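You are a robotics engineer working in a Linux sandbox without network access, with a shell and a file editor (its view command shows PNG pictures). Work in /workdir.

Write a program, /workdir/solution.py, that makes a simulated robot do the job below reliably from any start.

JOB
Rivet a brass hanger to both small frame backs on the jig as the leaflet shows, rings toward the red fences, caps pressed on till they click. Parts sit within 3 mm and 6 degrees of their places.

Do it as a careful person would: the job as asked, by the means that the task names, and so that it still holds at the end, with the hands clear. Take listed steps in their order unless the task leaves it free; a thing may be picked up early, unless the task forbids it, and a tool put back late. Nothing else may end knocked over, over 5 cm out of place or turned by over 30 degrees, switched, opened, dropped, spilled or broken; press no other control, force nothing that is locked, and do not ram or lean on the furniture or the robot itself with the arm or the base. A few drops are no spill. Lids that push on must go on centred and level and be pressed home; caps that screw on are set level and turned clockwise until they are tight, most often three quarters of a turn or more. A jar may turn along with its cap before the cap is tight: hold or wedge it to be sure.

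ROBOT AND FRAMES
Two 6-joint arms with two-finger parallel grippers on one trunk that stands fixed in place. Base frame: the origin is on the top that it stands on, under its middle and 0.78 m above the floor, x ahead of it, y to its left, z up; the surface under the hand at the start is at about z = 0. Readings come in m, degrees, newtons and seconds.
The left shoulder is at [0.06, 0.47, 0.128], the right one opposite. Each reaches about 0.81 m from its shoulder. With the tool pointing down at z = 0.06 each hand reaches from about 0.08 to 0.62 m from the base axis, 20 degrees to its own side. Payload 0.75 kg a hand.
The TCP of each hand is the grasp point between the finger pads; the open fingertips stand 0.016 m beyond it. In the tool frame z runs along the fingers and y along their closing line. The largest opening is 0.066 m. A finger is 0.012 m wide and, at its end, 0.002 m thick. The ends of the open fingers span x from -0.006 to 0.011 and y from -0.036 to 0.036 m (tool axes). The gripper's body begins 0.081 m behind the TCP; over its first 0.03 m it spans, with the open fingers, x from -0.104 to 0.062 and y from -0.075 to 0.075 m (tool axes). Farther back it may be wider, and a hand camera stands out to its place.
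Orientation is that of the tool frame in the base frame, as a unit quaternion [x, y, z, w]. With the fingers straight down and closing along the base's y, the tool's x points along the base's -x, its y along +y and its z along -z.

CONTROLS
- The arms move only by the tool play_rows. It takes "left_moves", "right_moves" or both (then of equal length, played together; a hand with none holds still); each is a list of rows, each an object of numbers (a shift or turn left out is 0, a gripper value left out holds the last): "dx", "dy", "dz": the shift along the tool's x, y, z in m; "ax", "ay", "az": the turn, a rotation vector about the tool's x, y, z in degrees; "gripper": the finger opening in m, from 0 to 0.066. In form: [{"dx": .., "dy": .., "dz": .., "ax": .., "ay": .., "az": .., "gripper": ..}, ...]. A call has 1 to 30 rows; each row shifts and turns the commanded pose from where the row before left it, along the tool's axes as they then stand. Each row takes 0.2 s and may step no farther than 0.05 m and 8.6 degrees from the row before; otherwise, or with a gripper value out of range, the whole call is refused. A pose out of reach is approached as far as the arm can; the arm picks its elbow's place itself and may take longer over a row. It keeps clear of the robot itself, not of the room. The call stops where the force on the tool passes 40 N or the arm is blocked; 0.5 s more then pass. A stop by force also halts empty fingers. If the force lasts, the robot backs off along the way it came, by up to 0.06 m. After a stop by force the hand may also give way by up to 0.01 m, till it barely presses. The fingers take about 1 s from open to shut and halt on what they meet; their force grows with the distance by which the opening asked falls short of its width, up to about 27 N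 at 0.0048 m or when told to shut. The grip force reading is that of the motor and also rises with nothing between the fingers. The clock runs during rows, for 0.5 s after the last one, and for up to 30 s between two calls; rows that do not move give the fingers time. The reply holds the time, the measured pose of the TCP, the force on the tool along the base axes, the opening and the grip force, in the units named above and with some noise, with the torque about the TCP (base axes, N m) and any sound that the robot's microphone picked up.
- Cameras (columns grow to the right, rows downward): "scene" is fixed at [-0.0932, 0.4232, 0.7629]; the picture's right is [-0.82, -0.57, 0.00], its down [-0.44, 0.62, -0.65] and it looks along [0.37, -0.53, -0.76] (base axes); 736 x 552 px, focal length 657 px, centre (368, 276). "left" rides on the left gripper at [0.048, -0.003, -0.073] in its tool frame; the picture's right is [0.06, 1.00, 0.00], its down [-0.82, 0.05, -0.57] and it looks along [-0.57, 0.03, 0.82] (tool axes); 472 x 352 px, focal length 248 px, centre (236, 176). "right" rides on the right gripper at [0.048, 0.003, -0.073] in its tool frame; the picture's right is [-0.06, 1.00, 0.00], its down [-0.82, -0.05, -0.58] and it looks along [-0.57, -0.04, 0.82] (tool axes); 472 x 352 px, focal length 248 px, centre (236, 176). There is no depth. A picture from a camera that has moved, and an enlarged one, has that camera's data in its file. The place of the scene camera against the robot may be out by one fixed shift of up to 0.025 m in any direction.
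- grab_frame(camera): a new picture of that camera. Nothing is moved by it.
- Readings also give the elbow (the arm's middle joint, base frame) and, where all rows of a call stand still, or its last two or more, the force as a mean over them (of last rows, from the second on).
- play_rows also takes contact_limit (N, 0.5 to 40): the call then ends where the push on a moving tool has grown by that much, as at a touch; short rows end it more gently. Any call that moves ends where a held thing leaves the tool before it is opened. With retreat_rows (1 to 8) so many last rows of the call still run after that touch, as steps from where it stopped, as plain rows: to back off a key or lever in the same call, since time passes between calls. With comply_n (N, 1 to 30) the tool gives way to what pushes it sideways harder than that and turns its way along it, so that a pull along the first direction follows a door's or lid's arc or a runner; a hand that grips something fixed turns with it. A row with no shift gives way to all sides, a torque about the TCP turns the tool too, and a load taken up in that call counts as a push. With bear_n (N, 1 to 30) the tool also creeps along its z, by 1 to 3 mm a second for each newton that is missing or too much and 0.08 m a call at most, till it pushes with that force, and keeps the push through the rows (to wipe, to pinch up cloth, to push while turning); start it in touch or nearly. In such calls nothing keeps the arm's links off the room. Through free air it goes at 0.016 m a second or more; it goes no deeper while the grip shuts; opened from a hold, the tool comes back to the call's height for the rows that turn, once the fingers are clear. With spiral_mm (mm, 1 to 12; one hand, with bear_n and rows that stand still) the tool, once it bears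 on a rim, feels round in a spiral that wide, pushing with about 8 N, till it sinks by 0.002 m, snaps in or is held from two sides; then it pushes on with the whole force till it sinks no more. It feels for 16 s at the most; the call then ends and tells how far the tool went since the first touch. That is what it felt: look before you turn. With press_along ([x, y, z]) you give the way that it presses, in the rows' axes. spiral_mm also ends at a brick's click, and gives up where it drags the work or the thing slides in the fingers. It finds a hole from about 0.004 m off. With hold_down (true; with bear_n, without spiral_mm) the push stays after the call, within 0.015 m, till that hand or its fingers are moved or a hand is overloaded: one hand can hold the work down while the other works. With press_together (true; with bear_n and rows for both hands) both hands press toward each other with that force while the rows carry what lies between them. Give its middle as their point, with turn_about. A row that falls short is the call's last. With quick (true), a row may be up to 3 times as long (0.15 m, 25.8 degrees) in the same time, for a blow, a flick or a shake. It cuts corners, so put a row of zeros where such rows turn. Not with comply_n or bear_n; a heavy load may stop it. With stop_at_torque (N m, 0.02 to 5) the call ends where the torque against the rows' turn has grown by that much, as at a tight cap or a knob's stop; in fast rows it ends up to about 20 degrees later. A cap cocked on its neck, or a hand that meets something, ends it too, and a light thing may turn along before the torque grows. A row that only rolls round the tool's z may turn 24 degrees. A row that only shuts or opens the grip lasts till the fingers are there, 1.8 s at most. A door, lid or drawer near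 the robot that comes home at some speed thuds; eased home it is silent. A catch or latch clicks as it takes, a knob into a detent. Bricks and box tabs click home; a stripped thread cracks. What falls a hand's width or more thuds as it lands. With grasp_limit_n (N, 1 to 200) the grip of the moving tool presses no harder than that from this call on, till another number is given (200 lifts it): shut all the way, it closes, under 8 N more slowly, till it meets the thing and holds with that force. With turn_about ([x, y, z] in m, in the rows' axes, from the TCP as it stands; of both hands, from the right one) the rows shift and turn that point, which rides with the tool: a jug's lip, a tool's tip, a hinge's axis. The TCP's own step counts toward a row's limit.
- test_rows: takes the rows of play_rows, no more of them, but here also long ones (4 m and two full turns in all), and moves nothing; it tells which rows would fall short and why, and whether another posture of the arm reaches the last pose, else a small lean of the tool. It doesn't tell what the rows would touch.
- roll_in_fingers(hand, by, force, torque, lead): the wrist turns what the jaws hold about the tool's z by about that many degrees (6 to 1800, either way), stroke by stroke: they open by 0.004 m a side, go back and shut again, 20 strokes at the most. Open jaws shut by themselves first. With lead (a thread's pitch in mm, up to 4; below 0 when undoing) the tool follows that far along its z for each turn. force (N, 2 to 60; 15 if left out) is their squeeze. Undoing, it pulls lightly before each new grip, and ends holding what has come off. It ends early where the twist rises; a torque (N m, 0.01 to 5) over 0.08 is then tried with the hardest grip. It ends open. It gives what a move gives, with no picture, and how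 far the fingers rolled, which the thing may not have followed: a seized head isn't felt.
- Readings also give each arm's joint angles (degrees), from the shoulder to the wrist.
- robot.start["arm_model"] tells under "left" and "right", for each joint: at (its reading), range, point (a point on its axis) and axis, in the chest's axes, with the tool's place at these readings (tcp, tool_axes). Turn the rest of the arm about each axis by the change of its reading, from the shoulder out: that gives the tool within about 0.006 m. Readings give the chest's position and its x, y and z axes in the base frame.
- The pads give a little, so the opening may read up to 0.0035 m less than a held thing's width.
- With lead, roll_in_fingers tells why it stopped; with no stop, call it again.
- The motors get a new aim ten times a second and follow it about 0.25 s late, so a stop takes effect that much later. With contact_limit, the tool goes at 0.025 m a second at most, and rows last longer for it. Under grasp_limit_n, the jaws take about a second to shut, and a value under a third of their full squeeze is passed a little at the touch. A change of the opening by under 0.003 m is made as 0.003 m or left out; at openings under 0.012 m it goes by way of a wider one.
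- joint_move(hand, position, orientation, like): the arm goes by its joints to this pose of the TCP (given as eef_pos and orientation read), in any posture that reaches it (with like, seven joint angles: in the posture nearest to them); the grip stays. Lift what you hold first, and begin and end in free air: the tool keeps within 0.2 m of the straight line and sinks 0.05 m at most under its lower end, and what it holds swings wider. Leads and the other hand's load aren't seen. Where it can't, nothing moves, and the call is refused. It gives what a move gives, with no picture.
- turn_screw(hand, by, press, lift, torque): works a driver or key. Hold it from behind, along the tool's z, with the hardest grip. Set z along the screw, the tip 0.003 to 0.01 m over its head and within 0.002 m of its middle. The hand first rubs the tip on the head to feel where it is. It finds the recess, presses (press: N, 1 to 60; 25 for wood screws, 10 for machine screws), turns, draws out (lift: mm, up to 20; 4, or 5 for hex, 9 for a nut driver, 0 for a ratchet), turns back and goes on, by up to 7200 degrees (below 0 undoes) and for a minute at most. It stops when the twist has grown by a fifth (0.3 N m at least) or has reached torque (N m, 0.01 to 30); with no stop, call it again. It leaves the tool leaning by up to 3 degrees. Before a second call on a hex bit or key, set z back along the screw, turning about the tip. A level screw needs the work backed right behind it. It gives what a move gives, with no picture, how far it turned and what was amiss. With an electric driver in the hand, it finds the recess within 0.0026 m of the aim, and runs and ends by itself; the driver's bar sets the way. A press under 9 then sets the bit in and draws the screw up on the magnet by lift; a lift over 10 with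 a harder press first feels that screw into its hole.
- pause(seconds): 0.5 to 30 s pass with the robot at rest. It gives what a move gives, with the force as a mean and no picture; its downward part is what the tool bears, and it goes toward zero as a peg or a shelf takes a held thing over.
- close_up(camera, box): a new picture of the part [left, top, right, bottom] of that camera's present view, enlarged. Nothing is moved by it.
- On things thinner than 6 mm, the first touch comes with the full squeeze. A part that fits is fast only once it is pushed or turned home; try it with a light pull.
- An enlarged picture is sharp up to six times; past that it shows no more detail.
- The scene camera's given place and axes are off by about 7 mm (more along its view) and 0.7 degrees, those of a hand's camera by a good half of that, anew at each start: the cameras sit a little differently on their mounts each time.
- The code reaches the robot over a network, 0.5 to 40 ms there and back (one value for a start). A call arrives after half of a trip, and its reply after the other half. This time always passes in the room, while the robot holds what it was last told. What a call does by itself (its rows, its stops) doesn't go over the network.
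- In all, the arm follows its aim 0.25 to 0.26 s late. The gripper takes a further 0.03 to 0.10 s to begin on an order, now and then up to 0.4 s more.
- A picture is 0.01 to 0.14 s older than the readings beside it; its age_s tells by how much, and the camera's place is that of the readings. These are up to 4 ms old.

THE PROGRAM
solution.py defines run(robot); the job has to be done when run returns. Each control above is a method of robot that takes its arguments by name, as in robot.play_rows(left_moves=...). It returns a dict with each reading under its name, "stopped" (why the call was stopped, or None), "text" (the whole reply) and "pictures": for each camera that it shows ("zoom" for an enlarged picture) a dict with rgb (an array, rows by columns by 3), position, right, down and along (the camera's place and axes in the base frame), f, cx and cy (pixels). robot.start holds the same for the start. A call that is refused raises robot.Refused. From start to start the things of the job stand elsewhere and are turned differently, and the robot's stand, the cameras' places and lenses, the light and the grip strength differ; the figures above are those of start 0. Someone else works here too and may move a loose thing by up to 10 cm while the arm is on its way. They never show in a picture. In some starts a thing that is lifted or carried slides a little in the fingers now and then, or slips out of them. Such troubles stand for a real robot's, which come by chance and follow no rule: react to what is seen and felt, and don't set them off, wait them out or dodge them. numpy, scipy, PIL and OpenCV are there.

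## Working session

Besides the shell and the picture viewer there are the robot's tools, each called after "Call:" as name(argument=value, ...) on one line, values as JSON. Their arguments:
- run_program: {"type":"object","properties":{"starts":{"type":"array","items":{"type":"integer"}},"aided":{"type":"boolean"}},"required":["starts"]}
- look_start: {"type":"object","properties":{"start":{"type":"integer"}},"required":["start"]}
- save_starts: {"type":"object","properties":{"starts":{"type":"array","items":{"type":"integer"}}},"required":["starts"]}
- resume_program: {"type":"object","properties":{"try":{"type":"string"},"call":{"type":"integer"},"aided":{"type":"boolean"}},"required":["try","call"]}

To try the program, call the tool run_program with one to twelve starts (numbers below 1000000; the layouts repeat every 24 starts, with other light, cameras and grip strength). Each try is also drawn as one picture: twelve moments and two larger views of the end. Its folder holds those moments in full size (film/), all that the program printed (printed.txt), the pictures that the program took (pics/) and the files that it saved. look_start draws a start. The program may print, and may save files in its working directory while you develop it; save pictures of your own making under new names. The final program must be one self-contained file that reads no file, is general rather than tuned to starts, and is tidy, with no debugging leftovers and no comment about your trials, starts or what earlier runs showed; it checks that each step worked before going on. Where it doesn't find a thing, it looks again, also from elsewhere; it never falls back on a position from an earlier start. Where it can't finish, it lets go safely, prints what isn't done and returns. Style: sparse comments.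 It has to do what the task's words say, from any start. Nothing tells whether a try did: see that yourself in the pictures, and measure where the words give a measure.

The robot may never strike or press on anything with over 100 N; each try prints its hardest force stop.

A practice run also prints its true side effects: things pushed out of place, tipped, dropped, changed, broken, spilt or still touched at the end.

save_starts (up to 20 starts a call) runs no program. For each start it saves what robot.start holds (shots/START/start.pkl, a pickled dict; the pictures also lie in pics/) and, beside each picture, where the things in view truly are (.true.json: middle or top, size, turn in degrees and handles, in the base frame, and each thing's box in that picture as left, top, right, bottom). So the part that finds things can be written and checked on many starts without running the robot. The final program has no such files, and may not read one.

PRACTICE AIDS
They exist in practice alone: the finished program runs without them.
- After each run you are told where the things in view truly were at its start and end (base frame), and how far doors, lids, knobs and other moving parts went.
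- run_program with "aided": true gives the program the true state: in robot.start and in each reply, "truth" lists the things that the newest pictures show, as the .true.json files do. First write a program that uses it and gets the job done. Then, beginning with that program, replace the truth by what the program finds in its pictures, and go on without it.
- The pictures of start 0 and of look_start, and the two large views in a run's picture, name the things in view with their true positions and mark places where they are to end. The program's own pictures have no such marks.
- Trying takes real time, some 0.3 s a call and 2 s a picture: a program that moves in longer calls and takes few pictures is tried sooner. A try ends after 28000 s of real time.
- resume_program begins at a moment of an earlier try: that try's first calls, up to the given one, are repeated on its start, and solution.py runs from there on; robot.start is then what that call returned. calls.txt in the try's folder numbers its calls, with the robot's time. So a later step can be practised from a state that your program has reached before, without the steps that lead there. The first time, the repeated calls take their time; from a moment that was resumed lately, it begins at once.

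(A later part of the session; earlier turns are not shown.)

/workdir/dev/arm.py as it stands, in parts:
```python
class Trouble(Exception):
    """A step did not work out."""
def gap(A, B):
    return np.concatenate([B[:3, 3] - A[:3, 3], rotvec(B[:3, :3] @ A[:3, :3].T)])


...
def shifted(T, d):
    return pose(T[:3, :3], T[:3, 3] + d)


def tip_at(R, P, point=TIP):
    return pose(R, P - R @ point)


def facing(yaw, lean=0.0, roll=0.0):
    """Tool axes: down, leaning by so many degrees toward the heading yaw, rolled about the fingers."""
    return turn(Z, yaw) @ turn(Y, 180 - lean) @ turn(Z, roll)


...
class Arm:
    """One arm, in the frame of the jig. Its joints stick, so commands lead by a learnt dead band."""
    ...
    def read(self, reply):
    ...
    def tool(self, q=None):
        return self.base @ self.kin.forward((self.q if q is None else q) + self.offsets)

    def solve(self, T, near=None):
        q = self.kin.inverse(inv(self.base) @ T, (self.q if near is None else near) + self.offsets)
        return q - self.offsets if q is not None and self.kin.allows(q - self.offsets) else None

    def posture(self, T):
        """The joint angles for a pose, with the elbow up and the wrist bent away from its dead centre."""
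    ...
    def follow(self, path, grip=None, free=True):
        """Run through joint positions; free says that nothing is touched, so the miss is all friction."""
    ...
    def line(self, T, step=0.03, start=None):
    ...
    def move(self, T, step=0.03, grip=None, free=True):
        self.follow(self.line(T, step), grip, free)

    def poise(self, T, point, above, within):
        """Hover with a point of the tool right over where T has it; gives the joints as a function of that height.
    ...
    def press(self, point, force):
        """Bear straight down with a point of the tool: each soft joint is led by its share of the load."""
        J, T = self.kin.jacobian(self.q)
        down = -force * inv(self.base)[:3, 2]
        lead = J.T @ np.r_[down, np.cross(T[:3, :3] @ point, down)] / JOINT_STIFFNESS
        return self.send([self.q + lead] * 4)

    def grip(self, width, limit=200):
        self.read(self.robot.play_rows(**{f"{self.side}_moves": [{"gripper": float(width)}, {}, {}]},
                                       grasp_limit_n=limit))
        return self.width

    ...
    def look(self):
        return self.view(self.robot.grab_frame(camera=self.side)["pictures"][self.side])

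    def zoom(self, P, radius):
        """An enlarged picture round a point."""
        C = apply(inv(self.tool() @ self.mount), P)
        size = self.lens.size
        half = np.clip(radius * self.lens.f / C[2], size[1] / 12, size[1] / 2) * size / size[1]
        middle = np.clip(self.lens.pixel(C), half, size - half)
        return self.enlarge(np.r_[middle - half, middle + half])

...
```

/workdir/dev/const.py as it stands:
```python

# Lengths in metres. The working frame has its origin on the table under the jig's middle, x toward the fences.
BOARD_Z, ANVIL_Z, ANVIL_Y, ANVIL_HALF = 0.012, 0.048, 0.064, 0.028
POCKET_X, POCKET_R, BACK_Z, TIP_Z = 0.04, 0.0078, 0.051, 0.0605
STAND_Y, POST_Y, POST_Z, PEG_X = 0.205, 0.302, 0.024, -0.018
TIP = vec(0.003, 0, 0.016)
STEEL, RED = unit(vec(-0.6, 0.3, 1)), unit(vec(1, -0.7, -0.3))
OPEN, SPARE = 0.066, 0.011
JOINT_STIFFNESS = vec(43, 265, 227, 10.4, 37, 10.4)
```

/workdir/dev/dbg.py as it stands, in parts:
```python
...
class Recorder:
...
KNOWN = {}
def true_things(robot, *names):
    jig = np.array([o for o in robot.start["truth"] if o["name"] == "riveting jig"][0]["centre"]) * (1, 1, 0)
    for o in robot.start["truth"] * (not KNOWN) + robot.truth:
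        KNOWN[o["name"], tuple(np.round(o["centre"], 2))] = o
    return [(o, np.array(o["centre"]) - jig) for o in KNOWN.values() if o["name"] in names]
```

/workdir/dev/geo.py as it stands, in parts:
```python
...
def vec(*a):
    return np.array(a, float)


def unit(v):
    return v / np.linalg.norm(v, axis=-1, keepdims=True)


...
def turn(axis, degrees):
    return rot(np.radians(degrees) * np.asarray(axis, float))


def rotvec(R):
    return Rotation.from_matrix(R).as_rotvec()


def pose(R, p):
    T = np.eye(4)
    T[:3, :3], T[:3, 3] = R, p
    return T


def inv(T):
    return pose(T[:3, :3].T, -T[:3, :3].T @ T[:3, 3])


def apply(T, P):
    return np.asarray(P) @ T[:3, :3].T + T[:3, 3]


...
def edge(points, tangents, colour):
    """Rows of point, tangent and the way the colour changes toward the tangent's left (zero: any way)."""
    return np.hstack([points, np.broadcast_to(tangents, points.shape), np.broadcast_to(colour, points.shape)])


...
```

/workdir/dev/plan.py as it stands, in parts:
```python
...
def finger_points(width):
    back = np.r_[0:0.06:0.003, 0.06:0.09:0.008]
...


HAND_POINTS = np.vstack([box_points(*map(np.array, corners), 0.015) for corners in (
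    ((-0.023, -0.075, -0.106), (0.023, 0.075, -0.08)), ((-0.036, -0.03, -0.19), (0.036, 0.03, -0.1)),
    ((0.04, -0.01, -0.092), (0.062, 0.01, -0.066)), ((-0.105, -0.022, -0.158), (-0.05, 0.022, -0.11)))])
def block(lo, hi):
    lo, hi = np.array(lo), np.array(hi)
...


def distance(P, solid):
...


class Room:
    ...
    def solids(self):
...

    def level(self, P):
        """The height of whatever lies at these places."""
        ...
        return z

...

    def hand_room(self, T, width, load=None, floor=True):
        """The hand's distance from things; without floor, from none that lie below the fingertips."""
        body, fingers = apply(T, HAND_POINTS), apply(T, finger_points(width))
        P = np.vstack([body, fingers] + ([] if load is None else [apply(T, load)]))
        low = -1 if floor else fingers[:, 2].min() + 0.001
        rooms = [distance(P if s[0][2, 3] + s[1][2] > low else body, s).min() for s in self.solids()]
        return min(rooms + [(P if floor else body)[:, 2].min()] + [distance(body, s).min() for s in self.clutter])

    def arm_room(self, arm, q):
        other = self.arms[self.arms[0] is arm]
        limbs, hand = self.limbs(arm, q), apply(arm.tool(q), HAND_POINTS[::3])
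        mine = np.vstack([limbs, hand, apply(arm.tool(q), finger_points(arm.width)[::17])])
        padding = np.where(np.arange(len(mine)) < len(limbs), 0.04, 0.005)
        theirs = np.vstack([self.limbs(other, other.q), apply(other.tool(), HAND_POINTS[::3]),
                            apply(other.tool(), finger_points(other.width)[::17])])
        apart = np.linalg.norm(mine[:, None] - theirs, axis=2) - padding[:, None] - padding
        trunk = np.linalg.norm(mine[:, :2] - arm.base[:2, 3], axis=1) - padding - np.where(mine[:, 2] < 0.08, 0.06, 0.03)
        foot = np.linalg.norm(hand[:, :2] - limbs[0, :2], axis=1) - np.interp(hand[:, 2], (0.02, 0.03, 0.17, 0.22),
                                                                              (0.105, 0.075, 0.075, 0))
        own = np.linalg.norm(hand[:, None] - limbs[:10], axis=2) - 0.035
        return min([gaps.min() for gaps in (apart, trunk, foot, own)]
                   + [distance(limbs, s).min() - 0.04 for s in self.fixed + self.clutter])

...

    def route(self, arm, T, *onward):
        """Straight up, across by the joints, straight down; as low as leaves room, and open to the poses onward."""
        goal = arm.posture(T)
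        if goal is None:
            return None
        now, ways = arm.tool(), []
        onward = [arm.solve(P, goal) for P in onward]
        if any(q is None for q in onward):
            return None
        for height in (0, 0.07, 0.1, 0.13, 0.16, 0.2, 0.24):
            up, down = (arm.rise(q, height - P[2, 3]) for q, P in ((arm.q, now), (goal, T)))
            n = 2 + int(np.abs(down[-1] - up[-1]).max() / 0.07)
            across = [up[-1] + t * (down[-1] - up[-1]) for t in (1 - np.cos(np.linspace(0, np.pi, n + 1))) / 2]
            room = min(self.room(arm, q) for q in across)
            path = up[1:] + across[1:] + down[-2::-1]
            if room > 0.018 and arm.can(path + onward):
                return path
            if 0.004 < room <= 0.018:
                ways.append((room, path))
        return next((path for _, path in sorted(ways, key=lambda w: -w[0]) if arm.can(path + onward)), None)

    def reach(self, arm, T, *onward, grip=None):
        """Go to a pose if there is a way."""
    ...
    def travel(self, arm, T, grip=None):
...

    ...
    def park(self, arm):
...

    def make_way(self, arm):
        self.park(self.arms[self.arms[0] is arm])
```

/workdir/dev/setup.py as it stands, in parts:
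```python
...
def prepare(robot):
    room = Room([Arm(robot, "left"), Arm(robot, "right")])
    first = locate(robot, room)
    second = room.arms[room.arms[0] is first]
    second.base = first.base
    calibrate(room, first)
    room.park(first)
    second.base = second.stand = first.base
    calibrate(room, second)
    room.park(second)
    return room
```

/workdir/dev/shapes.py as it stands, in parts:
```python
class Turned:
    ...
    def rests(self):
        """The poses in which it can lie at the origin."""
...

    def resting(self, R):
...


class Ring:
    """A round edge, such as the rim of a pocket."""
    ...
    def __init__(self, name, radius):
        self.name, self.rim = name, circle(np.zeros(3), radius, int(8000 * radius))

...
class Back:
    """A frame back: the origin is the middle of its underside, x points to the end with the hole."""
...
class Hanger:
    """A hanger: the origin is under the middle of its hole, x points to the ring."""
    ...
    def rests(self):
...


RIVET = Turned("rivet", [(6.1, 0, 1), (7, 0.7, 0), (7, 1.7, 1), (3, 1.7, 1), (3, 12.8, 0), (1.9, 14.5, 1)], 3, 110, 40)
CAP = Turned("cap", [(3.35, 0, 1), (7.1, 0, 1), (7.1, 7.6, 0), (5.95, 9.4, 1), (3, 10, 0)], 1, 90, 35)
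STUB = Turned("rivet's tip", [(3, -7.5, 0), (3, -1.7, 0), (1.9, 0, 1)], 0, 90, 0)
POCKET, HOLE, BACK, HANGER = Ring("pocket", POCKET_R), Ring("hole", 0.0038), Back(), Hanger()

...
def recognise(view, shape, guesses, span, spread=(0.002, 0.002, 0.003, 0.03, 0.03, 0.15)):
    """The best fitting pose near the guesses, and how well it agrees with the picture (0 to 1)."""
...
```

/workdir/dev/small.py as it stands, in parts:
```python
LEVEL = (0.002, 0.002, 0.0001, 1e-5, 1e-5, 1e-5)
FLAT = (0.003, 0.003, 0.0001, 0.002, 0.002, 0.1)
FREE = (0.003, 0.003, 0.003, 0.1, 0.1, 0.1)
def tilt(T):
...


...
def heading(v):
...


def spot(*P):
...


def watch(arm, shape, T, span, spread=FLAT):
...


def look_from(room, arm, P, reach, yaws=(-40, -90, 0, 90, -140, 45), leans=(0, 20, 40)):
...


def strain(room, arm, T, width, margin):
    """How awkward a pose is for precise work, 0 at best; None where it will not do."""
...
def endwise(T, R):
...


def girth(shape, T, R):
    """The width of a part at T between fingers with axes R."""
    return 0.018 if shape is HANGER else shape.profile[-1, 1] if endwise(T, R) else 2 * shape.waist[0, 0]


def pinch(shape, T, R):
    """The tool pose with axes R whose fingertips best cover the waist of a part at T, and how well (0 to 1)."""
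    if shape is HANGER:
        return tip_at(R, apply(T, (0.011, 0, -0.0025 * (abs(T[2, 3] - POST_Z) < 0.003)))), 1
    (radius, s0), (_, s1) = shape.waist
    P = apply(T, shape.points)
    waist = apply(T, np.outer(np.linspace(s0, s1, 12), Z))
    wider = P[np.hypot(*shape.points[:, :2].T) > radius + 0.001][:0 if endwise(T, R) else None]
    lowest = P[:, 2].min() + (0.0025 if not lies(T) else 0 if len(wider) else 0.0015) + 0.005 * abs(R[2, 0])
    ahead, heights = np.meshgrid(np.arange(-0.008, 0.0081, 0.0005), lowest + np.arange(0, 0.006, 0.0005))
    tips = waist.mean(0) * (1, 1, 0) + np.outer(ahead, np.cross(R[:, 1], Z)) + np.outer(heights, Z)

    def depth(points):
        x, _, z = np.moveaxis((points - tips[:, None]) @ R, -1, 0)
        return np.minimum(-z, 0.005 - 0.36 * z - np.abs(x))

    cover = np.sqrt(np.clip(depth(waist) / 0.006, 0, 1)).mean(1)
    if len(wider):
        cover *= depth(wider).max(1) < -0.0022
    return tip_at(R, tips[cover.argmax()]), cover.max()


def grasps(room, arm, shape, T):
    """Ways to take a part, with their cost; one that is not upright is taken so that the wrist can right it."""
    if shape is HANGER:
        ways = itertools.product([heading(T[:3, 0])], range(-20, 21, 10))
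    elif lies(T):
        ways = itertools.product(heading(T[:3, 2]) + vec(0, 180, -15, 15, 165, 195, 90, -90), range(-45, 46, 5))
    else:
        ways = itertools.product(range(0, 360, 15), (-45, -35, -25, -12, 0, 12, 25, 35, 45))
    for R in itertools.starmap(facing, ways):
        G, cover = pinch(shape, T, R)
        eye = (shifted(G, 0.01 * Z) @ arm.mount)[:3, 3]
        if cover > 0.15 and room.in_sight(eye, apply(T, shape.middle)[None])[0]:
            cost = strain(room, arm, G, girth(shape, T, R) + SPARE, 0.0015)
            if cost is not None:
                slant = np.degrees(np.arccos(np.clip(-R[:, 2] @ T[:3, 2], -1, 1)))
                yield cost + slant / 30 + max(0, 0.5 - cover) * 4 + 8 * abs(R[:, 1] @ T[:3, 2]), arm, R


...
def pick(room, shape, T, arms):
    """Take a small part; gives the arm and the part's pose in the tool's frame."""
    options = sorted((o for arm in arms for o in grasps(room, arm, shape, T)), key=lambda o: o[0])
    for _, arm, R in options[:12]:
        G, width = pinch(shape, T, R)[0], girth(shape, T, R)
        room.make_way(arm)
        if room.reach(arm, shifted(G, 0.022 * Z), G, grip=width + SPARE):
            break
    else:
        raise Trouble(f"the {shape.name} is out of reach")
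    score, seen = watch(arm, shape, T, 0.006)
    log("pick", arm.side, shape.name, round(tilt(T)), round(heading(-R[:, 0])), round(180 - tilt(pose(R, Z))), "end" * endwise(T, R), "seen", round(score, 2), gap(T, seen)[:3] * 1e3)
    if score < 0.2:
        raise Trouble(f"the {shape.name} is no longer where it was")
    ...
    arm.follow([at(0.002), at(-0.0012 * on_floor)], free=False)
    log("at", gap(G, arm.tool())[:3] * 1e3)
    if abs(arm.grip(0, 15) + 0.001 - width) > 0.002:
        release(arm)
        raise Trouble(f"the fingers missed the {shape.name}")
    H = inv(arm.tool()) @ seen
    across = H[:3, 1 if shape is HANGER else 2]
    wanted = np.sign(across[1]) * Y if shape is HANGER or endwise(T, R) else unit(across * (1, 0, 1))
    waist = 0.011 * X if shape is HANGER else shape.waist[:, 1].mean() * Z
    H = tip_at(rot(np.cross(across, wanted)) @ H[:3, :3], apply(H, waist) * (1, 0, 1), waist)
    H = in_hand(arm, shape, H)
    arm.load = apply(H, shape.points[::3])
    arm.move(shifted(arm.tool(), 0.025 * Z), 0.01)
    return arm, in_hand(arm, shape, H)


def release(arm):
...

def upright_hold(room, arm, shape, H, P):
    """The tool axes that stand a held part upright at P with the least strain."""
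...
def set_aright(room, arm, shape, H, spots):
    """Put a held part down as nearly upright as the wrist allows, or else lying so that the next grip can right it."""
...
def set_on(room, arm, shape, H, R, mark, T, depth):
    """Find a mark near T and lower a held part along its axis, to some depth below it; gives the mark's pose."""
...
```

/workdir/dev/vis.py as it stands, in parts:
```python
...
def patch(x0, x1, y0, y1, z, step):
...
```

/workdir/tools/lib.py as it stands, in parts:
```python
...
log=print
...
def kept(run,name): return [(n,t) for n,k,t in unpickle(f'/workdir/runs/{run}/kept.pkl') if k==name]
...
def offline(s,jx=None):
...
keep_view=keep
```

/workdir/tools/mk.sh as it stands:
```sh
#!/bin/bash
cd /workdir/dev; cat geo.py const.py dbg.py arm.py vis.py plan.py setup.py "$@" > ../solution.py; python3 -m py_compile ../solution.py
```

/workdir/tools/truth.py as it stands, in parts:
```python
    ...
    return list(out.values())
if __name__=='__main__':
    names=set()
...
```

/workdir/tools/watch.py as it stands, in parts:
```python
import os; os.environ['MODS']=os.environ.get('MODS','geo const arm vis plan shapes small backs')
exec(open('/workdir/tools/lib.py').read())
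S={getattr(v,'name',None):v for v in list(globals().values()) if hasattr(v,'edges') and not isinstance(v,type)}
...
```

```bash
cd /workdir; python3 - <<'EOF'
s=open('dev/plan.py').read()
old=s[s.index("    def arm_room("):s.index("    def route(")]
new='''    def body_points(self, arm, q):
        """Points that stand for a whole arm, and their radii."""
        limbs = self.limbs(arm, q)
        hand = apply(arm.tool(q), np.vstack([HAND_POINTS[::3], finger_points(arm.width)[::17]]))
        return np.vstack([limbs, hand]), np.r_[np.full(len(limbs), 0.04), np.full(len(hand), 0.005)]

    def arm_room(self, arm, q):
        P, radii = self.body_points(arm, q)
        limbs, hand = P[radii > 0.01], P[radii < 0.01]
        trunk = np.linalg.norm(P[:, :2] - arm.base[:2, 3], axis=1) - radii - np.where(P[:, 2] < 0.08, 0.06, 0.03)
        foot = np.linalg.norm(hand[:, :2] - limbs[0, :2], axis=1) - np.interp(hand[:, 2], (0.02, 0.03, 0.17, 0.22),
                                                                              (0.105, 0.075, 0.075, 0))
        own = np.linalg.norm(hand[:, None] - limbs[:10], axis=2) - 0.035
        return min([gaps.min() for gaps in (trunk, foot, own)]
                   + [distance(limbs, s).min() - 0.04 for s in self.fixed + self.clutter])

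    def other(self, arm):
        return self.arms[self.arms[0] is arm]

    def room(self, arm, q, width=None):
        (A, a), (B, b) = self.body_points(arm, q), self.body_points(self.other(arm), self.other(arm).q)
        apart = np.linalg.norm(A[:, None] - B, axis=2) - a[:, None] - b
        return min(self.hand_room(arm.tool(q), width or arm.width, arm.load), self.arm_room(arm, q), apart.min())

'''
s=s.replace(old,new)
s=s.replace('''
    def make_way(self, arm):
        self.park(self.arms[self.arms[0] is arm])
''','')
open('dev/plan.py','w').write(s)
s=open('dev/small.py').read()
s=s.replace("room.make_way(arm)","room.park(room.other(arm))")
open('dev/small.py','w').write(s)
s=open('dev/setup.py').read()
s=s.replace("room.arms[room.arms[0] is first]","room.other(first)")
open('dev/setup.py','w').write(s)
EOF
cat > dev/backs.py <<'EOF'


def slab(T):
    return shifted(T, 0.0015 * Z), BACK.half + 0.003 * Z


def see_back(room, arm, y):
    """The pose of the back that lies about y, told end for end by its hole."""
    look_from(room, arm, vec(0, y, BACK_Z), 0.27, (-90, -60, 90))
    view = arm.look()
    guesses = [pose(turn(Z, a), P) for a in range(0, 180, 4) for P in patch(-0.02, 0.02, y - 0.02, y + 0.02, ANVIL_Z, 0.015)]
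    score, T = recognise(view, BACK, guesses, 0.008, FLAT)
    keep_view("watch", view, ("frame back", T, score))
    ends = [T, T @ pose(turn(Z, 180), np.zeros(3))]
    holes = [watch(arm, HOLE, E @ spot(*BACK.hole), 0.002, LEVEL)[0] for E in ends]
    T = ends[np.argmax(holes)]
    log("back", round(score, 2), np.round(holes, 2), T[:3, 3] * 1e3, round(heading(T[:3, 0]), 1))
    if score < 0.3 or max(holes) < 0.25:
        raise Trouble("the frame back is not to be seen")
    return T


def swing_back(room, arm, T, goal, angle):
    """Turn a back on its stand: one finger pins it near the middle while the other pushes its long edge."""
    way, middle, plans = np.sign(angle), apply(T, BACK.middle), []
    for finger, side in itertools.product((1, -1), (0, 180)):
        first, poses = heading(T[:3, 0]) + side - 48 * way, []
        for t in np.linspace(0, 1, 4 + int(abs(angle) / 6)):
            about = turn(Z, first + t * (1.08 * angle + 6 * way))
            pin = middle + t * (goal - middle) + 0.013 * about @ X - 0.005 * Z
            poses.append(tip_at(about @ turn(Y, 4.5) @ facing(90 * finger), pin, TIP + finger * 0.034 * Y))
        path = [arm.posture(poses[0])]
        for P in poses:
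            path.append(None if path[-1] is None else arm.solve(P, path[-1]))
        if path[-1] is not None:
            drift = turn(Z, heading(T[:3, 0]) + side + angle / 2) @ Y * angle * 1.5e-4
            cost = np.linalg.norm(middle + drift - goal) + 0.001 * np.abs(np.array(path)[:, 5]).max()
            plans.append((cost, poses[0], path[1:]))
    for _, first, path in sorted(plans, key=lambda p: p[0]):
        if room.reach(arm, shifted(first, 0.025 * Z), first, grip=OPEN):
            arm.move(shifted(first, 0.009 * Z), 0.01)
            arm.follow(arm.line(first, 0.003) + path[1:], free=False)
            log("turned", round(angle), gap(arm.tool(path[-1]), arm.tool())[:3] * 1e3, arm.force)
            return arm.move(shifted(arm.tool(), 0.025 * Z), 0.008)
    raise Trouble("the frame back cannot be turned round")


def square_back(room, arm):
    """Have the back on this arm's stand lie with its hole toward the fences; gives its pose."""
    y = arm.sign * STAND_Y
    for _ in range(9):
        T = see_back(room, arm, y)
        room.loose["back", arm.sign] = slab(T)
        angle = 2 * arm.sign - heading(T[:3, 0])
        if abs(angle) < 6 and -0.015 < T[0, 3] < 0.005 and abs(T[1, 3] - y) < 0.012:
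            return T
        swing_back(room, arm, T, vec(-0.004, y + 0.003 * arm.sign, BACK_Z), angle / np.ceil(abs(angle) / 65 + 1e-9))
    raise Trouble("the frame back will not lie square")


def edge_grips(room, arm, T, y):
    """Level grips on the near end of a back that also serve over the anvil at y, the best first."""
    options = []
    for across, yaw, roll in itertools.product((-0.032, -0.016, 0, 0.016, 0.032), range(-35, 36, 5), (-90, 90)):
        G = tip_at(facing(yaw, 83, roll), vec(-0.07, across, 0.026))
        lever, free = abs(np.cross(apply(G, TIP), G[:3, 2])[2]), 0.012
        for place, back in itertools.product((spot(0, y, ANVIL_Z), T), (0.04, 0)) if lever < 0.03 else ():
            at = place @ shifted(G, -back * G[:3, 2])
            q = arm.posture(at)
            free = -1 if q is None else min(free, room.arm_room(arm, q), room.body_room(at))
            if free < 0.003:
                break
        else:
            options += [(0.2 * lever + 3e-5 * abs(yaw) - free, T @ G)] * int(lever < 0.03)
    return [G for _, G in sorted(options, key=lambda o: o[0])]


def take_back(room, arm, T, y):
    """Pinch the overhanging end of a back and lift it; gives the pose it should have in the tool's frame."""
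    for G in edge_grips(room, arm, T, y):
        before = shifted(G, -0.04 * G[:3, 2] - 0.005 * Z)
        if room.reach(arm, shifted(before, 0.03 * Z), before, G, grip=OPEN):
            break
    else:
        raise Trouble("the end of the frame back is out of reach")
    arm.follow(arm.line(before, 0.01))
    arm.move(G, 0.01)
    log("in", gap(G, arm.tool())[:3] * 1e3, np.degrees(gap(G, arm.tool())[3:]), np.degrees(arm.q), apply(inv(T) @ G, TIP) * 1e3)
    if arm.grip(0) < 0.001:
        raise Trouble("the fingers missed the frame back")
    tips = apply(arm.tool(), TIP)
    R = turn(unit(np.cross(Z, G[:3, 2])), 7) @ T[:3, :3]
    H = inv(arm.tool()) @ tip_at(R, tips, apply(inv(T), tips) * (1, 1, 0) + 0.0015 * Z)
    del room.loose["back", arm.sign]
    arm.load = apply(H, BACK.points)
    arm.move(shifted(arm.tool(), 0.02 * Z), 0.01)
    return H


def over_rivet(room, H, tip):
    """The tool pose that has a held back's hole at a rivet's tip, sloping no more than keeps the hand off the bench."""
    for slope in np.arange(6, 20, 0.5):
        if room.body_room(tip_at(turn(Y, slope), tip * (1, 1, 0) + ANVIL_Z * Z, vec(POCKET_X, 0, 0.05 * np.radians(-slope)))
                          @ inv(H)) > 0.008:
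            break
    return tip_at(turn(Y, slope), tip, BACK.hole) @ inv(H)


def see_held_back(arm, watcher, H, span):
    view = watcher.look()
    score, T = recognise(view, BACK, [arm.tool() @ H @ pose(turn(Z, a), np.zeros(3)) for a in range(-12, 13, 2)], span, FREE)
    keep_view("watch", view, ("frame back", T, score))
    sharp, hole = watch(watcher, HOLE, T @ spot(*BACK.hole), 0.003, LEVEL)
    log("held", round(score, 2), round(sharp, 2), gap(arm.tool() @ H, T)[:3] * 1e3, np.degrees(rotvec(T[:3, :3])), "hole", (hole[:3, 3] - apply(T, BACK.hole)) * 1e3, hole[:3, 3] * 1e3)
    if score < 0.4 or sharp < 0.25:
        raise Trouble("the frame back is not seen in the hand")
    return inv(arm.tool()) @ tip_at(T[:3, :3], hole[:3, 3], BACK.hole)


def lay_back(room, arm, watcher, H, tip):
    """Thread a held back on to a rivet, guided by the other hand's camera."""
    room.travel(arm, shifted(over_rivet(room, H, tip), 0.018 * Z))
    for span in (0.015, 0.005):
        H = see_held_back(arm, watcher, H, span)
        arm.move(shifted(over_rivet(room, H, tip), 0.011 * Z), 0.01)
    for _ in range(4):
        hole = apply(H, BACK.hole)
        at = arm.poise(shifted(over_rivet(room, H, tip), 0.003 * Z), hole, 0.002, 5e-4)
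        arm.follow([at(0), at(-0.0025), at(-0.005)], free=False)
        score, stub = watch(watcher, CROWN, spot(*tip), 0.002, LEVEL)
        sharp, seen = watch(watcher, HOLE, arm.tool() @ H @ spot(*BACK.hole), 0.004, LEVEL)
        log("down", (apply(arm.tool(), hole) - tip) * 1e3, "stub", round(score, 2), (stub[:3, 3] - tip) * 1e3, "hole", round(sharp, 2), (seen[:3, 3] - tip) * 1e3, "tips", apply(arm.tool(), TIP) * 1e3)
        if score > 0.3 and np.hypot(*gap(stub, seen)[:2]) < 0.0015:
            break
        arm.move(shifted(arm.tool(), 0.012 * Z), 0.006)
        H = see_held_back(arm, watcher, H, 0.005)
    else:
        raise Trouble("the frame back does not go over the rivet")
    arm.grip(OPEN)
    arm.load = None
    clear = shifted(arm.tool(), min(0, 0.074 - apply(arm.tool(), TIP)[2]) * Z)
    arm.move(shifted(clear, -0.04 * clear[:3, 2] - 0.005 * Z), 0.01)
    arm.move(shifted(arm.tool(), 0.03 * Z), 0.01)
EOF
python3 - <<'EOF'
s=open('/workdir/dev/plan.py').read()
s=s.replace('''    def hand_room(''','''    def body_room(self, T):
        body = apply(T, HAND_POINTS)
        return min([body[:, 2].min()] + [distance(body, s).min() for s in self.solids() + self.clutter])

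    def hand_room(''')
old=s[s.index("        body, fingers = apply(T, HAND_POINTS)"):s.index("    def body_points")]
new='''        P = apply(T, finger_points(width) if load is None else np.vstack([finger_points(width), load]))
        low = -1 if floor else P[:, 2].min() + 0.001
        return min([self.body_room(T)] + [P[:, 2].min()] * floor
                   + [distance(P, s).min() for s in self.solids() if s[0][2, 3] + s[1][2] > low])

'''
s=s.replace(old,new)
open('/workdir/dev/plan.py','w').write(s)
s=open('/workdir/dev/shapes.py').read()
s=s.replace('''POCKET, HOLE, BACK, HANGER = Ring("pocket", POCKET_R), Ring("hole", 0.0038), Back(), Hanger()''','''POCKET, HOLE, CROWN = Ring("pocket", POCKET_R), Ring("hole", 0.0038), Ring("rivet's end", 0.0019)
BACK, HANGER = Back(), Hanger()''')
s=s.replace("int(8000 * radius))","int(12 + 6000 * radius))")
open('/workdir/dev/shapes.py','w').write(s)
EOF
cat > dev/job.py <<'EOF'


def station(side, z):
    return spot(POCKET_X, side * ANVIL_Y, z)


def turning_spots(room, side):
    """Level places on the stands and anvils within reach of a hand that can serve this side."""
    P = np.array([(x, y, 0) for x, y in ((0, STAND_Y), (-0.025, ANVIL_Y), (-0.025, -ANVIL_Y), (0, -STAND_Y))])
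    P[:, 2] = room.level(P)
    return P[int(side < 0):]


def fetch(room, finder, shape, side, P):
    """Get a small part into a hand that can stand it upright at P; gives the arm, its pose there and the tool's axes."""
    T = finder.find(shape, side)
    for _ in range(5):
        near = [arm for arm in room.arms if arm.sign == side and side * T[1, 3] > -0.1]
        arm, H = pick(room, shape, T, near or room.arms)
        R = upright_hold(room, arm, shape, H, P)
        if R is not None:
            return arm, H, R
        T = set_aright(room, arm, shape, H, turning_spots(room, side))
        score, T = recognise(arm.zoom(T[:3, 3], 0.025), shape, [shifted(rest, T[:3, 3] * (1, 1, 0) + room.level(T[:3, 3]) * Z) for rest in shape.rests()], 0.012, FLAT)
        log("rest", round(score, 2), round(tilt(T)), T[:3, 3] * 1e3)
    raise Trouble(f"the {shape.name} will not stand upright")


def fit_rivet(room, finder, side):
    rim = station(side, ANVIL_Z)
    arm, H, R = fetch(room, finder, RIVET, side, rim[:3, 3])
    rim = set_on(room, arm, RIVET, H, R, POCKET, rim, 0.003)
    release(arm)
    score, T = watch(arm, RIVET, shifted(rim, -0.002 * Z), 0.003, (0.002, 0.002, 0.001, 0.15, 0.15, 1e-5))
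    log("after", round(score, 2), gap(rim, T)[:3] * 1e3, round(tilt(T), 1))


def fit_back(room, finder, side):
    arm, watcher = room.arms[::side]
    room.park(watcher)
    T = square_back(room, arm)
    room.park(arm)
    look_from(room, watcher, vec(0.01, side * ANVIL_Y, TIP_Z), 0.24, (-90, -60, -120))
    score, tip = watch(watcher, STUB, station(side, TIP_Z), 0.003, LEVEL)
    log("tip", round(score, 2), tip[:3, 3] * 1e3)
    lay_back(room, arm, watcher, take_back(room, arm, T, side * ANVIL_Y), tip[:3, 3])
    room.loose["back", side] = slab(spot(0, side * ANVIL_Y, ANVIL_Z))
    score, tip = watch(watcher, STUB, tip, 0.003, LEVEL)
    sharp, T = recognise(watcher.look(), BACK, [spot(0, side * ANVIL_Y, ANVIL_Z)], 0.005, FREE)
    log("after", round(score, 2), tip[:3, 3] * 1e3, round(sharp, 2), T[:3, 3] * 1e3, np.degrees(rotvec(T[:3, :3])))
    room.park(watcher)


def fit_hanger(room, finder, side):
    arm = room.arms[side < 0]
    room.park(room.other(arm))
    look_from(room, arm, vec(0, side * POST_Y, POST_Z), 0.16)
    score, T = watch(arm, HANGER, spot(PEG_X, side * POST_Y, POST_Z), 0.005)
    log("hanger", round(score, 2), T[:3, 3] * 1e3, heading(T[:3, 0]))
    del room.loose["hanger", side]
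    arm, H = pick(room, HANGER, T, [arm])
    tip = station(side, TIP_Z)
    R = upright_hold(room, arm, HANGER, H, tip[:3, 3])
    tip = set_on(room, arm, HANGER, H, R, STUB, tip, 0.0062)
    release(arm)
    score, T = watch(arm, HANGER, shifted(tip, (BACK_Z - TIP_Z) * Z), 0.003, FREE)
    log("after", round(score, 2), gap(tip, T)[:3] * 1e3, np.degrees(rotvec(T[:3, :3])))


def fit_cap(room, finder, side):
    tip = station(side, TIP_Z)
    arm, H, R = fetch(room, finder, CAP, side, tip[:3, 3] - 0.006 * Z)
    clicks = arm.clicks
    tip = set_on(room, arm, CAP, H, R, STUB, tip, 0.007)
    log("clicks", arm.clicks - clicks)
    release(arm)
    score, T = watch(arm, CAP, shifted(tip, -0.006 * Z), 0.003, FREE)
    log("after", round(score, 2), gap(tip, T)[:3] * 1e3, round(tilt(T), 1))
    top = apply(T, (0, 0, 0.01))
    R = min((facing(yaw) for yaw in range(0, 360, 45)), key=lambda R: strain(room, arm, tip_at(R, top), 0, 0) or 99)
    room.travel(arm, tip_at(R, top + 0.015 * Z), grip=0)
    at = arm.poise(tip_at(R, top), TIP, 0.002, 6e-4)
    arm.follow([at(0), at(-0.002)], free=False)
    for force in (8, 14, 20, 26, 32, 36):
        stop = arm.press(TIP, force)
        log("press", force, stop, (apply(arm.tool(), TIP) - top) * 1e3, arm.force, arm.clicks - clicks)
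        if arm.clicks > clicks:
            log(arm.reply["text"][-200:])
            break
    arm.move(shifted(arm.tool(), 0.025 * Z), 0.008)
    arm.grip(0.04)
    score, T = watch(arm, CAP, shifted(tip, -0.008 * Z), 0.003, FREE)
    log("after", round(score, 2), gap(tip, T)[:3] * 1e3, round(tilt(T), 1))
EOF
cat > dev/x6.py <<'EOF'


class Cheat:
    def __init__(self, robot, room):
        self.robot, self.room = robot, room

    def find(self, shape, side):
        name = {"rivet": "press rivet", "cap": "rivet cap"}[shape.name]
        room = self.room
        for k in range(3):
            things = [P for o, P in true_things(self.robot, name) if P[2] < 0.04]
            log("known", np.array(things) * 1e3)
            for P in sorted(things, key=lambda P: -side * P[1]):
                arm = room.arms[int(P[1] < 0)]
                room.park(room.other(arm))
                look_from(room, arm, P, 0.2)
                A = P * (1, 1, 0) + (0.012 if P[2] > 0.012 else 0 if P[2] > 0.003 else -0.007) * Z
                score, T = recognise(arm.zoom(P, 0.02), shape, [shifted(r, A) for r in shape.rests()], 0.01, FLAT)
                log("found", round(score, 2), T[:3, 3] * 1e3, round(tilt(T)))
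                if any(np.linalg.norm(np.array(o["centre"]) - np.array(self.robot.start["truth"][0]["centre"]) * 0 - P - JIG[0]) < 0.005 for o in self.robot.truth if o["name"] == name):
                    return T
                for key in [key for key, o in KNOWN.items() if o["name"] == name and np.linalg.norm(o["centre"] - JIG[0] - P) < 0.005]:
                    del KNOWN[key]
            arm = room.arms[side < 0]
            room.park(room.other(arm))
            look_from(room, arm, vec(0.13, side * (0.15 + 0.1 * k), 0.05), 0.25, (-90, 90, -140, 180, 0))
            arm.look()
        raise Trouble("not found")


JIG = []
def run(robot):
    robot = Recorder(robot)
    JIG.append(np.array([o for o in robot.start["truth"] if o["name"] == "riveting jig"][0]["centre"]) * (1, 1, 0))
    room = prepare(robot)
    for s in (-1, 1):
        room.loose["back", s] = slab(spot(0, s * STAND_Y, ANVIL_Z))
        room.loose["hanger", s] = block((-0.027, s * POST_Y - 0.015, 0.02), (0.026, s * POST_Y + 0.015, 0.03))
    finder = Cheat(robot, room)
    for step in (fit_rivet, fit_back, fit_hanger, fit_cap):
        for side in (1, -1):
            log("-----", step.__name__, side)
            try:
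                step(room, finder, side)
            except Exception:
                log(traceback.format_exc())
                if step is not fit_cap:
                    return
    for arm in room.arms:
        room.park(arm)
EOF
sed -i 's/    return shifted(T, 0.0015 \* Z), BACK.half + 0.003 \* Z/    return shifted(T, -0.001 * Z), BACK.half + 0.0025 * Z/' dev/backs.py
tools/mk.sh shapes.py small.py backs.py job.py x6.py
cat > /tmp/t20.py <<'EOF'
import os,time; os.environ['MODS']='geo const arm vis plan setup shapes small backs job'
exec(open('/workdir/tools/lib.py').read())
Arm.can=lambda s,p:True
def mk(st):
    room=offline(st)
    for s in (-1, 1):
        room.loose["back", s] = slab(spot(0, s * STAND_Y, ANVIL_Z))
        room.loose["hanger", s] = block((-0.027, s * POST_Y - 0.015, 0.02), (0.026, s * POST_Y + 0.015, 0.03))
    return room
if __name__=='__main__':
  for st,P in ((0,(-.101,-.368,0)),(11,(-.131,.377,0))):
    room=mk(st); arm=room.arms[int(P[1]<0)]
    for h in range(0,360,30):
        t=time.time(); T=shifted(RIVET.resting(turn(Z,h)@turn(Y,110)),P)
        o=sorted(grasps(room,arm,RIVET,T),key=lambda o:o[0])
        print(st,h,len(o),[(round(c,1),round(heading(-R[:,0])),round(180-tilt(pose(R,Z))),endwise(T,R)) for c,a,R in o[:2]],round(time.time()-t,1))
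  room=mk(0)
  for arm in room.arms:
    s=arm.sign; t=time.time()
    for a in (-6,0,6): print(len(edge_grips(room,arm,pose(turn(Z,a+2*s),(0,s*STAND_Y,ANVIL_Z)),s*ANVIL_Y)),time.time()-t)
    del room.loose['hanger',s]
    print([round(c,2) for c,a,R in grasps(room,arm,HANGER,spot(PEG_X,s*POST_Y,POST_Z))])
EOF
python3 /tmp/t20.py
```

```text
0 0 21 [(np.float64(3.4), 0, 35, np.False_), (np.float64(3.4), 0, 40, np.False_)] 0.7
0 30 16 [(np.float64(5.4), 30, 25, np.False_), (np.float64(5.5), 30, 20, np.False_)] 0.6
0 60 6 [(np.float64(6.2), -120, 25, np.False_), (np.float64(8.2), 45, 25, np.False_)] 0.6
0 90 8 [(np.float64(11.4), 0, 30, np.True_), (np.float64(11.5), 0, 35, np.True_)] 0.7
0 120 5 [(np.float64(12.2), 30, 20, np.True_), (np.float64(12.3), 30, 15, np.True_)] 0.6
0 150 0 [] 0.6
0 180 0 [] 0.7
0 210 0 [] 0.7
0 240 0 [] 0.6
0 270 8 [(np.float64(11.4), 0, 30, np.True_), (np.float64(11.5), 0, 35, np.True_)] 0.7
0 300 5 [(np.float64(12.2), 30, 20, np.True_), (np.float64(12.3), 30, 15, np.True_)] 0.6
0 330 7 [(np.float64(6.1), -15, 30, np.False_), (np.float64(6.3), 165, 30, np.False_)] 0.6
11 0 16 [(np.float64(11.1), -90, 40, np.True_), (np.float64(11.2), -90, 35, np.True_)] 0.3
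11 30 3 [(np.float64(14.2), -60, 20, np.True_), (np.float64(14.3), -60, 15, np.True_)] 0.3
11 60 3 [(np.float64(12.9), -30, 15, np.True_), (np.float64(13.1), -30, 20, np.True_)] 0.3
11 90 16 [(np.float64(8.3), -75, 10, np.False_), (np.float64(8.4), -75, 15, np.False_)] 0.4
11 120 30 [(np.float64(6.2), -60, 10, np.False_), (np.float64(6.2), -60, 15, np.False_)] 0.4
11 150 27 [(np.float64(5.9), -30, 15, np.False_), (np.float64(5.9), -30, 20, np.False_)] 0.5
11 180 40 [(np.float64(5.2), 0, 25, np.False_), (np.float64(5.4), 180, 20, np.False_)] 0.5
11 210 41 [(np.float64(3.5), -150, 45, np.False_), (np.float64(3.7), -150, 40, np.False_)] 0.4
11 240 39 [(np.float64(3.8), -120, 25, np.False_), (np.float64(3.8), -120, 30, np.False_)] 0.5
11 270 48 [(np.float64(3.4), -90, 35, np.False_), (np.float64(3.5), -90, 40, np.False_)] 0.5
11 300 34 [(np.float64(5.3), -60, 30, np.False_), (np.float64(5.4), -60, 25, np.False_)] 0.5
11 330 16 [(np.float64(11.1), -120, 30, np.True_), (np.float64(11.1), -120, 35, np.True_)] 0.3
3 0.5361273288726807
5 1.0824377536773682
5 1.6214005947113037
[np.float64(0.69), np.float64(0.37), np.float64(0.04), np.float64(0.38), np.float64(0.73)]
25 0.6134805679321289
16 1.2179129123687744
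9 1.8348462581634521
[np.float64(0.68), np.float64(0.35), np.float64(0.02), np.float64(0.51), np.float64(1.5)]
```

```bash
cd /workdir; python3 - <<'EOF'
s=open('dev/small.py').read()
old=s[s.index("def girth("):s.index("def pinch(")]
new='''def slant(T, R):
    return np.degrees(np.arccos(np.clip(-R[:, 2] @ T[:3, 2], -1, 1)))


def waist_of(shape, T, R):
    """The two rims between which fingers with axes R hold a part; a rivet is taken by its head from that side."""
    return shape.profile[1:3] if slant(T, R) > 132 else shape.waist


def girth(shape, T, R):
    return 0.018 if shape is HANGER else shape.profile[-1, 1] if endwise(T, R) else 2 * waist_of(shape, T, R)[0, 0]


'''
s=s.replace(old,new)
s=s.replace("(radius, s0), (_, s1) = shape.waist","(radius, s0), (_, s1) = waist_of(shape, T, R)")
s=s.replace('''                slant = np.degrees(np.arccos(np.clip(-R[:, 2] @ T[:3, 2], -1, 1)))
                yield cost + slant / 30''','''                yield cost + slant(T, R) / 30''')
s=s.replace("else shape.waist[:, 1].mean() * Z","else waist_of(shape, T, R)[:, 1].mean() * Z")
s=s.replace('''    return shape.profile[1:3] if slant(T, R) > 132 else shape.waist''','''    return shape.profile[1:3] if shape is RIVET and slant(T, R) > 132 else shape.waist''')
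open('dev/small.py','w').write(s)
EOF
python3 /tmp/t20.py | head -12;  tools/mk.sh shapes.py small.py backs.py job.py x6.py
```

```text
0 0 21 [(np.float64(3.4), 0, 35, np.False_), (np.float64(3.4), 0, 40, np.False_)] 0.8
0 30 16 [(np.float64(5.4), 30, 25, np.False_), (np.float64(5.5), 30, 20, np.False_)] 0.8
0 60 6 [(np.float64(6.2), -120, 25, np.False_), (np.float64(8.2), 45, 25, np.False_)] 0.7
0 90 8 [(np.float64(11.4), 0, 30, np.True_), (np.float64(11.5), 0, 35, np.True_)] 0.7
0 120 5 [(np.float64(12.2), 30, 20, np.True_), (np.float64(12.3), 30, 15, np.True_)] 0.8
0 150 8 [(np.float64(6.7), -15, 30, np.False_), (np.float64(6.7), -15, 35, np.False_)] 0.8
0 180 16 [(np.float64(4.8), 0, 25, np.False_), (np.float64(4.9), 0, 30, np.False_)] 0.8
0 210 4 [(np.float64(8.3), 15, 25, np.False_), (np.float64(8.4), 15, 30, np.False_)] 0.7
0 240 0 [] 0.7
0 270 8 [(np.float64(11.4), 0, 30, np.True_), (np.float64(11.5), 0, 35, np.True_)] 0.8
0 300 5 [(np.float64(12.2), 30, 20, np.True_), (np.float64(12.3), 30, 15, np.True_)] 0.7
0 330 7 [(np.float64(6.1), -15, 30, np.False_), (np.float64(6.3), 165, 30, np.False_)] 0.7
```

Call:
run_program(starts=[0,7,2,11], aided=true)

```text
start 0: the program ran to its end; ended at 132 s after 68 calls; force stops 0; side effects: none; picture: runs/019_start0/film.png
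truly, at the start (base frame, m): press rivet middle [0.117, 0.177, 0.005], turned 89.0 degrees; small frame back middle [0.285, 0.145, 0.05], turned -90.0 degrees; brass hanger middle [0.284, 0.242, 0.027], turned -90.0 degrees; press rivet middle [0.184, -0.428, 0.005], turned 1.0 degrees; small frame back middle [0.285, -0.265, 0.05], turned 90.0 degrees; brass hanger middle [0.283, -0.362, 0.027], turned -90.0 degrees; rivet cap middle [0.355, 0.085, 0.017], turned -70.0 degrees; rivet cap middle [0.384, -0.259, 0.017], turned 86.0 degrees; riveting jig middle [0.285, -0.06, 0.035], turned -90.0 degrees; riveting board middle [0.285, -0.06, 0.024], turned -90.0 degrees; riveting leaflet middle [0.54, -0.16, 0.133], turned -90.0 degrees; mortar crumb middle [0.437, 0.209, -0.004], turned -90.0 degrees; rubber stamp middle [0.21, 0.34, 0.039], turned -75.0 degrees; tile shard middle [0.391, 0.403, -0.004], turned -90.0 degrees; mortar lump middle [0.445, 0.409, -0.002], turned -90.0 degrees; tile shard middle [0.512, 0.117, -0.004], turned -90.0 degrees
truly, at the end (base frame, m): press rivet middle [0.117, 0.177, 0.005], turned 89.0 degrees; small frame back middle [0.285, 0.145, 0.05], turned -90.0 degrees; brass hanger middle [0.284, 0.242, 0.027], turned -90.0 degrees; press rivet middle [0.184, -0.428, 0.005], turned 1.0 degrees; small frame back middle [0.285, -0.265, 0.05], turned 90.0 degrees; brass hanger middle [0.283, -0.362, 0.027], turned -90.0 degrees; rivet cap middle [0.384, -0.259, 0.017], turned 86.0 degrees; split rivet middle [0.414, -0.516, 0.014], turned -159.0 degrees; riveting board middle [0.285, -0.06, 0.024], turned -90.0 degrees; wooden caddy middle [0.48, -0.523, 0.033], turned -66.0 degrees; riveting jig middle [0.285, -0.06, 0.035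], turned -90.0 degrees; picture hanger middle [0.504, -0.472, 0.016], turned 166.0 degrees; picture hanger middle [0.519, -0.46, 0.017], turned -90.0 degrees; mortar crumb middle [0.437, 0.209, -0.004], turned -90.0 degrees; picture hanger middle [0.525, -0.48, 0.01], turned -138.0 degrees; wood offcut middle [0.501, -0.564, 0.014], turned -78.0 degrees

start 7: the program ran to its end; ended at 151 s after 73 calls; force stops 0; side effects: none; picture: runs/019_start7/film.png
truly, at the start (base frame, m): press rivet middle [0.197, 0.021, 0.019], turned 74.0 degrees; small frame back middle [0.335, 0.145, 0.05], turned -90.0 degrees; brass hanger middle [0.334, 0.242, 0.027], turned -90.0 degrees; press rivet middle [0.201, -0.099, 0.019], turned -51.0 degrees; small frame back middle [0.335, -0.265, 0.05], turned 90.0 degrees; brass hanger middle [0.333, -0.362, 0.027], turned -90.0 degrees; rivet cap middle [0.484, 0.087, 0.005], turned -95.0 degrees; rivet cap middle [0.405, -0.208, 0.017], turned 82.0 degrees; riveting jig middle [0.335, -0.06, 0.035], turned -90.0 degrees; riveting board middle [0.335, -0.06, 0.024], turned -90.0 degrees; riveting leaflet middle [0.59, -0.16, 0.133], turned -90.0 degrees; rubber stamp middle [0.26, 0.34, 0.039], turned -75.0 degrees; mortar crumb middle [0.487, 0.209, -0.004], turned -90.0 degrees; tile shard middle [0.562, 0.117, -0.004], turned -90.0 degrees; tile shard middle [0.441, 0.403, -0.004], turned -90.0 degrees; split rivet middle [0.468, -0.485, 0.012], turned -136.0 degrees
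truly, at the end (base frame, m): press rivet middle [0.197, 0.021, 0.019], turned 74.0 degrees; small frame back middle [0.335, 0.145, 0.05], turned -90.0 degrees; brass hanger middle [0.334, 0.242, 0.027], turned -90.0 degrees; press rivet middle [0.201, -0.099, 0.019], turned -51.0 degrees; small frame back middle [0.335, -0.265, 0.05], turned 90.0 degrees; brass hanger middle [0.333, -0.362, 0.027], turned -90.0 degrees; rivet cap middle [0.484, 0.087, 0.005], turned -95.0 degrees; rivet cap middle [0.405, -0.208, 0.017], turned 82.0 degrees; riveting board middle [0.335, -0.06, 0.024], turned -90.0 degrees; riveting jig middle [0.335, -0.06, 0.035], turned -90.0 degrees; split rivet middle [0.453, -0.5, 0.012], turned -124.0 degrees; split rivet middle [0.464, -0.516, 0.014], turned -159.0 degrees; split rivet middle [0.475, -0.514, 0.012], turned 130.0 degrees; rubber stamp middle [0.26, 0.34, 0.039], turned -75.0 degrees; wooden caddy middle [0.53, -0.523, 0.033], turned -66.0 degrees; picture hanger middle [0.535, -0.472, 0.012], turned -125.0 degrees

start 2: the program ran to its end; ended at 127 s after 68 calls; force stops 0; side effects: none; picture: runs/019_start2/film.png
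truly, at the start (base frame, m): press rivet middle [0.309, 0.083, 0.019], turned 169.0 degrees; small frame back middle [0.285, 0.145, 0.05], turned -90.0 degrees; brass hanger middle [0.284, 0.242, 0.027], turned -90.0 degrees; press rivet middle [0.173, -0.232, 0.019], turned -21.0 degrees; small frame back middle [0.285, -0.265, 0.05], turned 90.0 degrees; brass hanger middle [0.283, -0.362, 0.027], turned -90.0 degrees; rivet cap middle [0.4, 0.096, 0.017], turned 156.0 degrees; riveting jig middle [0.285, -0.06, 0.035], turned -90.0 degrees; mortar crumb middle [0.437, 0.209, -0.004], turned -90.0 degrees; riveting board middle [0.285, -0.06, 0.024], turned -90.0 degrees; rubber stamp middle [0.21, 0.34, 0.039], turned -75.0 degrees; tile shard middle [0.512, 0.117, -0.004], turned -90.0 degrees; riveting leaflet middle [0.54, -0.16, 0.133], turned -90.0 degrees; tile shard middle [0.391, 0.403, -0.004], turned -90.0 degrees; mortar lump middle [0.445, 0.409, -0.002], turned -90.0 degrees; mortar lump middle [0.397, 0.474, 0.004], turned -90.0 degrees
truly, at the end (base frame, m): press rivet middle [0.309, 0.083, 0.019], turned 169.0 degrees; small frame back middle [0.285, 0.145, 0.05], turned -90.0 degrees; brass hanger middle [0.284, 0.242, 0.027], turned -90.0 degrees; small frame back middle [0.285, -0.265, 0.05], turned 90.0 degrees; brass hanger middle [0.283, -0.362, 0.027], turned -90.0 degrees; rivet cap middle [0.393, -0.232, 0.017], turned -161.0 degrees; riveting jig middle [0.285, -0.06, 0.035], turned -90.0 degrees; riveting board middle [0.285, -0.06, 0.024], turned -90.0 degrees; rubber stamp middle [0.21, 0.34, 0.039], turned -75.0 degrees; wooden caddy middle [0.48, -0.523, 0.033], turned -66.0 degrees; riveting leaflet middle [0.54, -0.16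, 0.133], turned -90.0 degrees; tile shard middle [0.391, 0.403, -0.004], turned -90.0 degrees; picture hanger middle [0.519, -0.46, 0.017], turned -90.0 degrees; wire spool middle [0.459, -0.592, 0.015], turned -70.0 degrees; picture hanger middle [0.525, -0.48, 0.01], turned -138.0 degrees; wood offcut middle [0.501, -0.564, 0.014], turned -78.0 degrees

start 11: the program ran to its end; ended at 133 s after 66 calls; force stops 0; side effects: none; picture: runs/019_start11/film.png
truly, at the start (base frame, m): press rivet middle [0.154, 0.317, 0.005], turned 0.0 degrees; small frame back middle [0.285, 0.145, 0.05], turned -90.0 degrees; brass hanger middle [0.284, 0.242, 0.027], turned -90.0 degrees; press rivet middle [0.186, -0.269, 0.019], turned 96.0 degrees; small frame back middle [0.285, -0.265, 0.05], turned 90.0 degrees; brass hanger middle [0.284, -0.362, 0.027], turned -90.0 degrees; rivet cap middle [0.44, 0.263, -0.002], turned 116.0 degrees; rivet cap middle [0.351, -0.204, 0.017], turned -102.0 degrees; riveting jig middle [0.285, -0.06, 0.035], turned -90.0 degrees; riveting board middle [0.285, -0.06, 0.024], turned -90.0 degrees; riveting leaflet middle [0.54, -0.16, 0.133], turned -90.0 degrees; rubber stamp middle [0.21, 0.34, 0.039], turned -75.0 degrees; tile shard middle [0.512, 0.118, -0.004], turned -90.0 degrees; mortar crumb middle [0.437, 0.209, -0.004], turned -90.0 degrees; tile shard middle [0.391, 0.403, -0.004], turned -90.0 degrees; ink pad middle [0.24, 0.49, 0.008], turned -90.0 degrees
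truly, at the end (base frame, m): press rivet middle [0.154, 0.317, 0.005], turned 0.0 degrees; small frame back middle [0.285, 0.145, 0.05], turned -90.0 degrees; brass hanger middle [0.284, 0.242, 0.027], turned -90.0 degrees; press rivet middle [0.186, -0.269, 0.019], turned 96.0 degrees; small frame back middle [0.285, -0.265, 0.05], turned 90.0 degrees; brass hanger middle [0.284, -0.362, 0.027], turned -90.0 degrees; rivet cap middle [0.351, -0.204, 0.017], turned -102.0 degrees; rubber stamp middle [0.21, 0.34, 0.039], turned -75.0 degrees; ink pad middle [0.24, 0.49, 0.008], turned -90.0 degrees; tile shard middle [0.391, 0.403, -0.004], turned -90.0 degrees; split rivet middle [0.414, -0.516, 0.014], turned -159.0 degrees; mortar lump middle [0.397, 0.474, 0.004], turned -90.0 degrees; wooden caddy middle [0.48, -0.523, 0.033], turned -65.0 degrees; picture hanger middle [0.519, -0.459, 0.017], turned -90.0 degrees; wire spool middle [0.459, -0.591, 0.015], turned -70.0 degrees; picture hanger middle [0.525, -0.48, 0.01], turned -138.0 degrees
```

```bash
cd /workdir; tail -12 runs/019_start0/log.txt; python3 - <<'EOF'
exec(open('/workdir/tools/lib.py').read())
import collections
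for t,c in collections.Counter(t[:300] for n,t in kept('019_start0','can')).items(): print(c,t)
EOF
```

```text
    ~~~~^^^^^^^^^^^^^^^^^^^^
  File "solution.py", line 1330, in fit_rivet
    arm, H, R = fetch(room, finder, RIVET, side, rim[:3, 3])
                ~~~~~^^^^^^^^^^^^^^^^^^^^^^^^^^^^^^^^^^^^^^^
  File "solution.py", line 1318, in fetch
    arm, H = pick(room, shape, T, near or room.arms)
             ~~~~^^^^^^^^^^^^^^^^^^^^^^^^^^^^^^^^^^^
  File "solution.py", line 1070, in pick
    log("pick", arm.side, shape.name, round(tilt(T)), round(heading(-R[:, 0])), round(180 - tilt(pose(R, Z))), "end" * endwise(T, R), "seen", round(score, 2), gap(T, seen)[:3] * 1e3)
                                                                                                               ~~~~~~^~~~~~~~~~~~~~~
TypeError: can't multiply sequence by non-int of type 'numpy.bool'

19 every row is in reach
```

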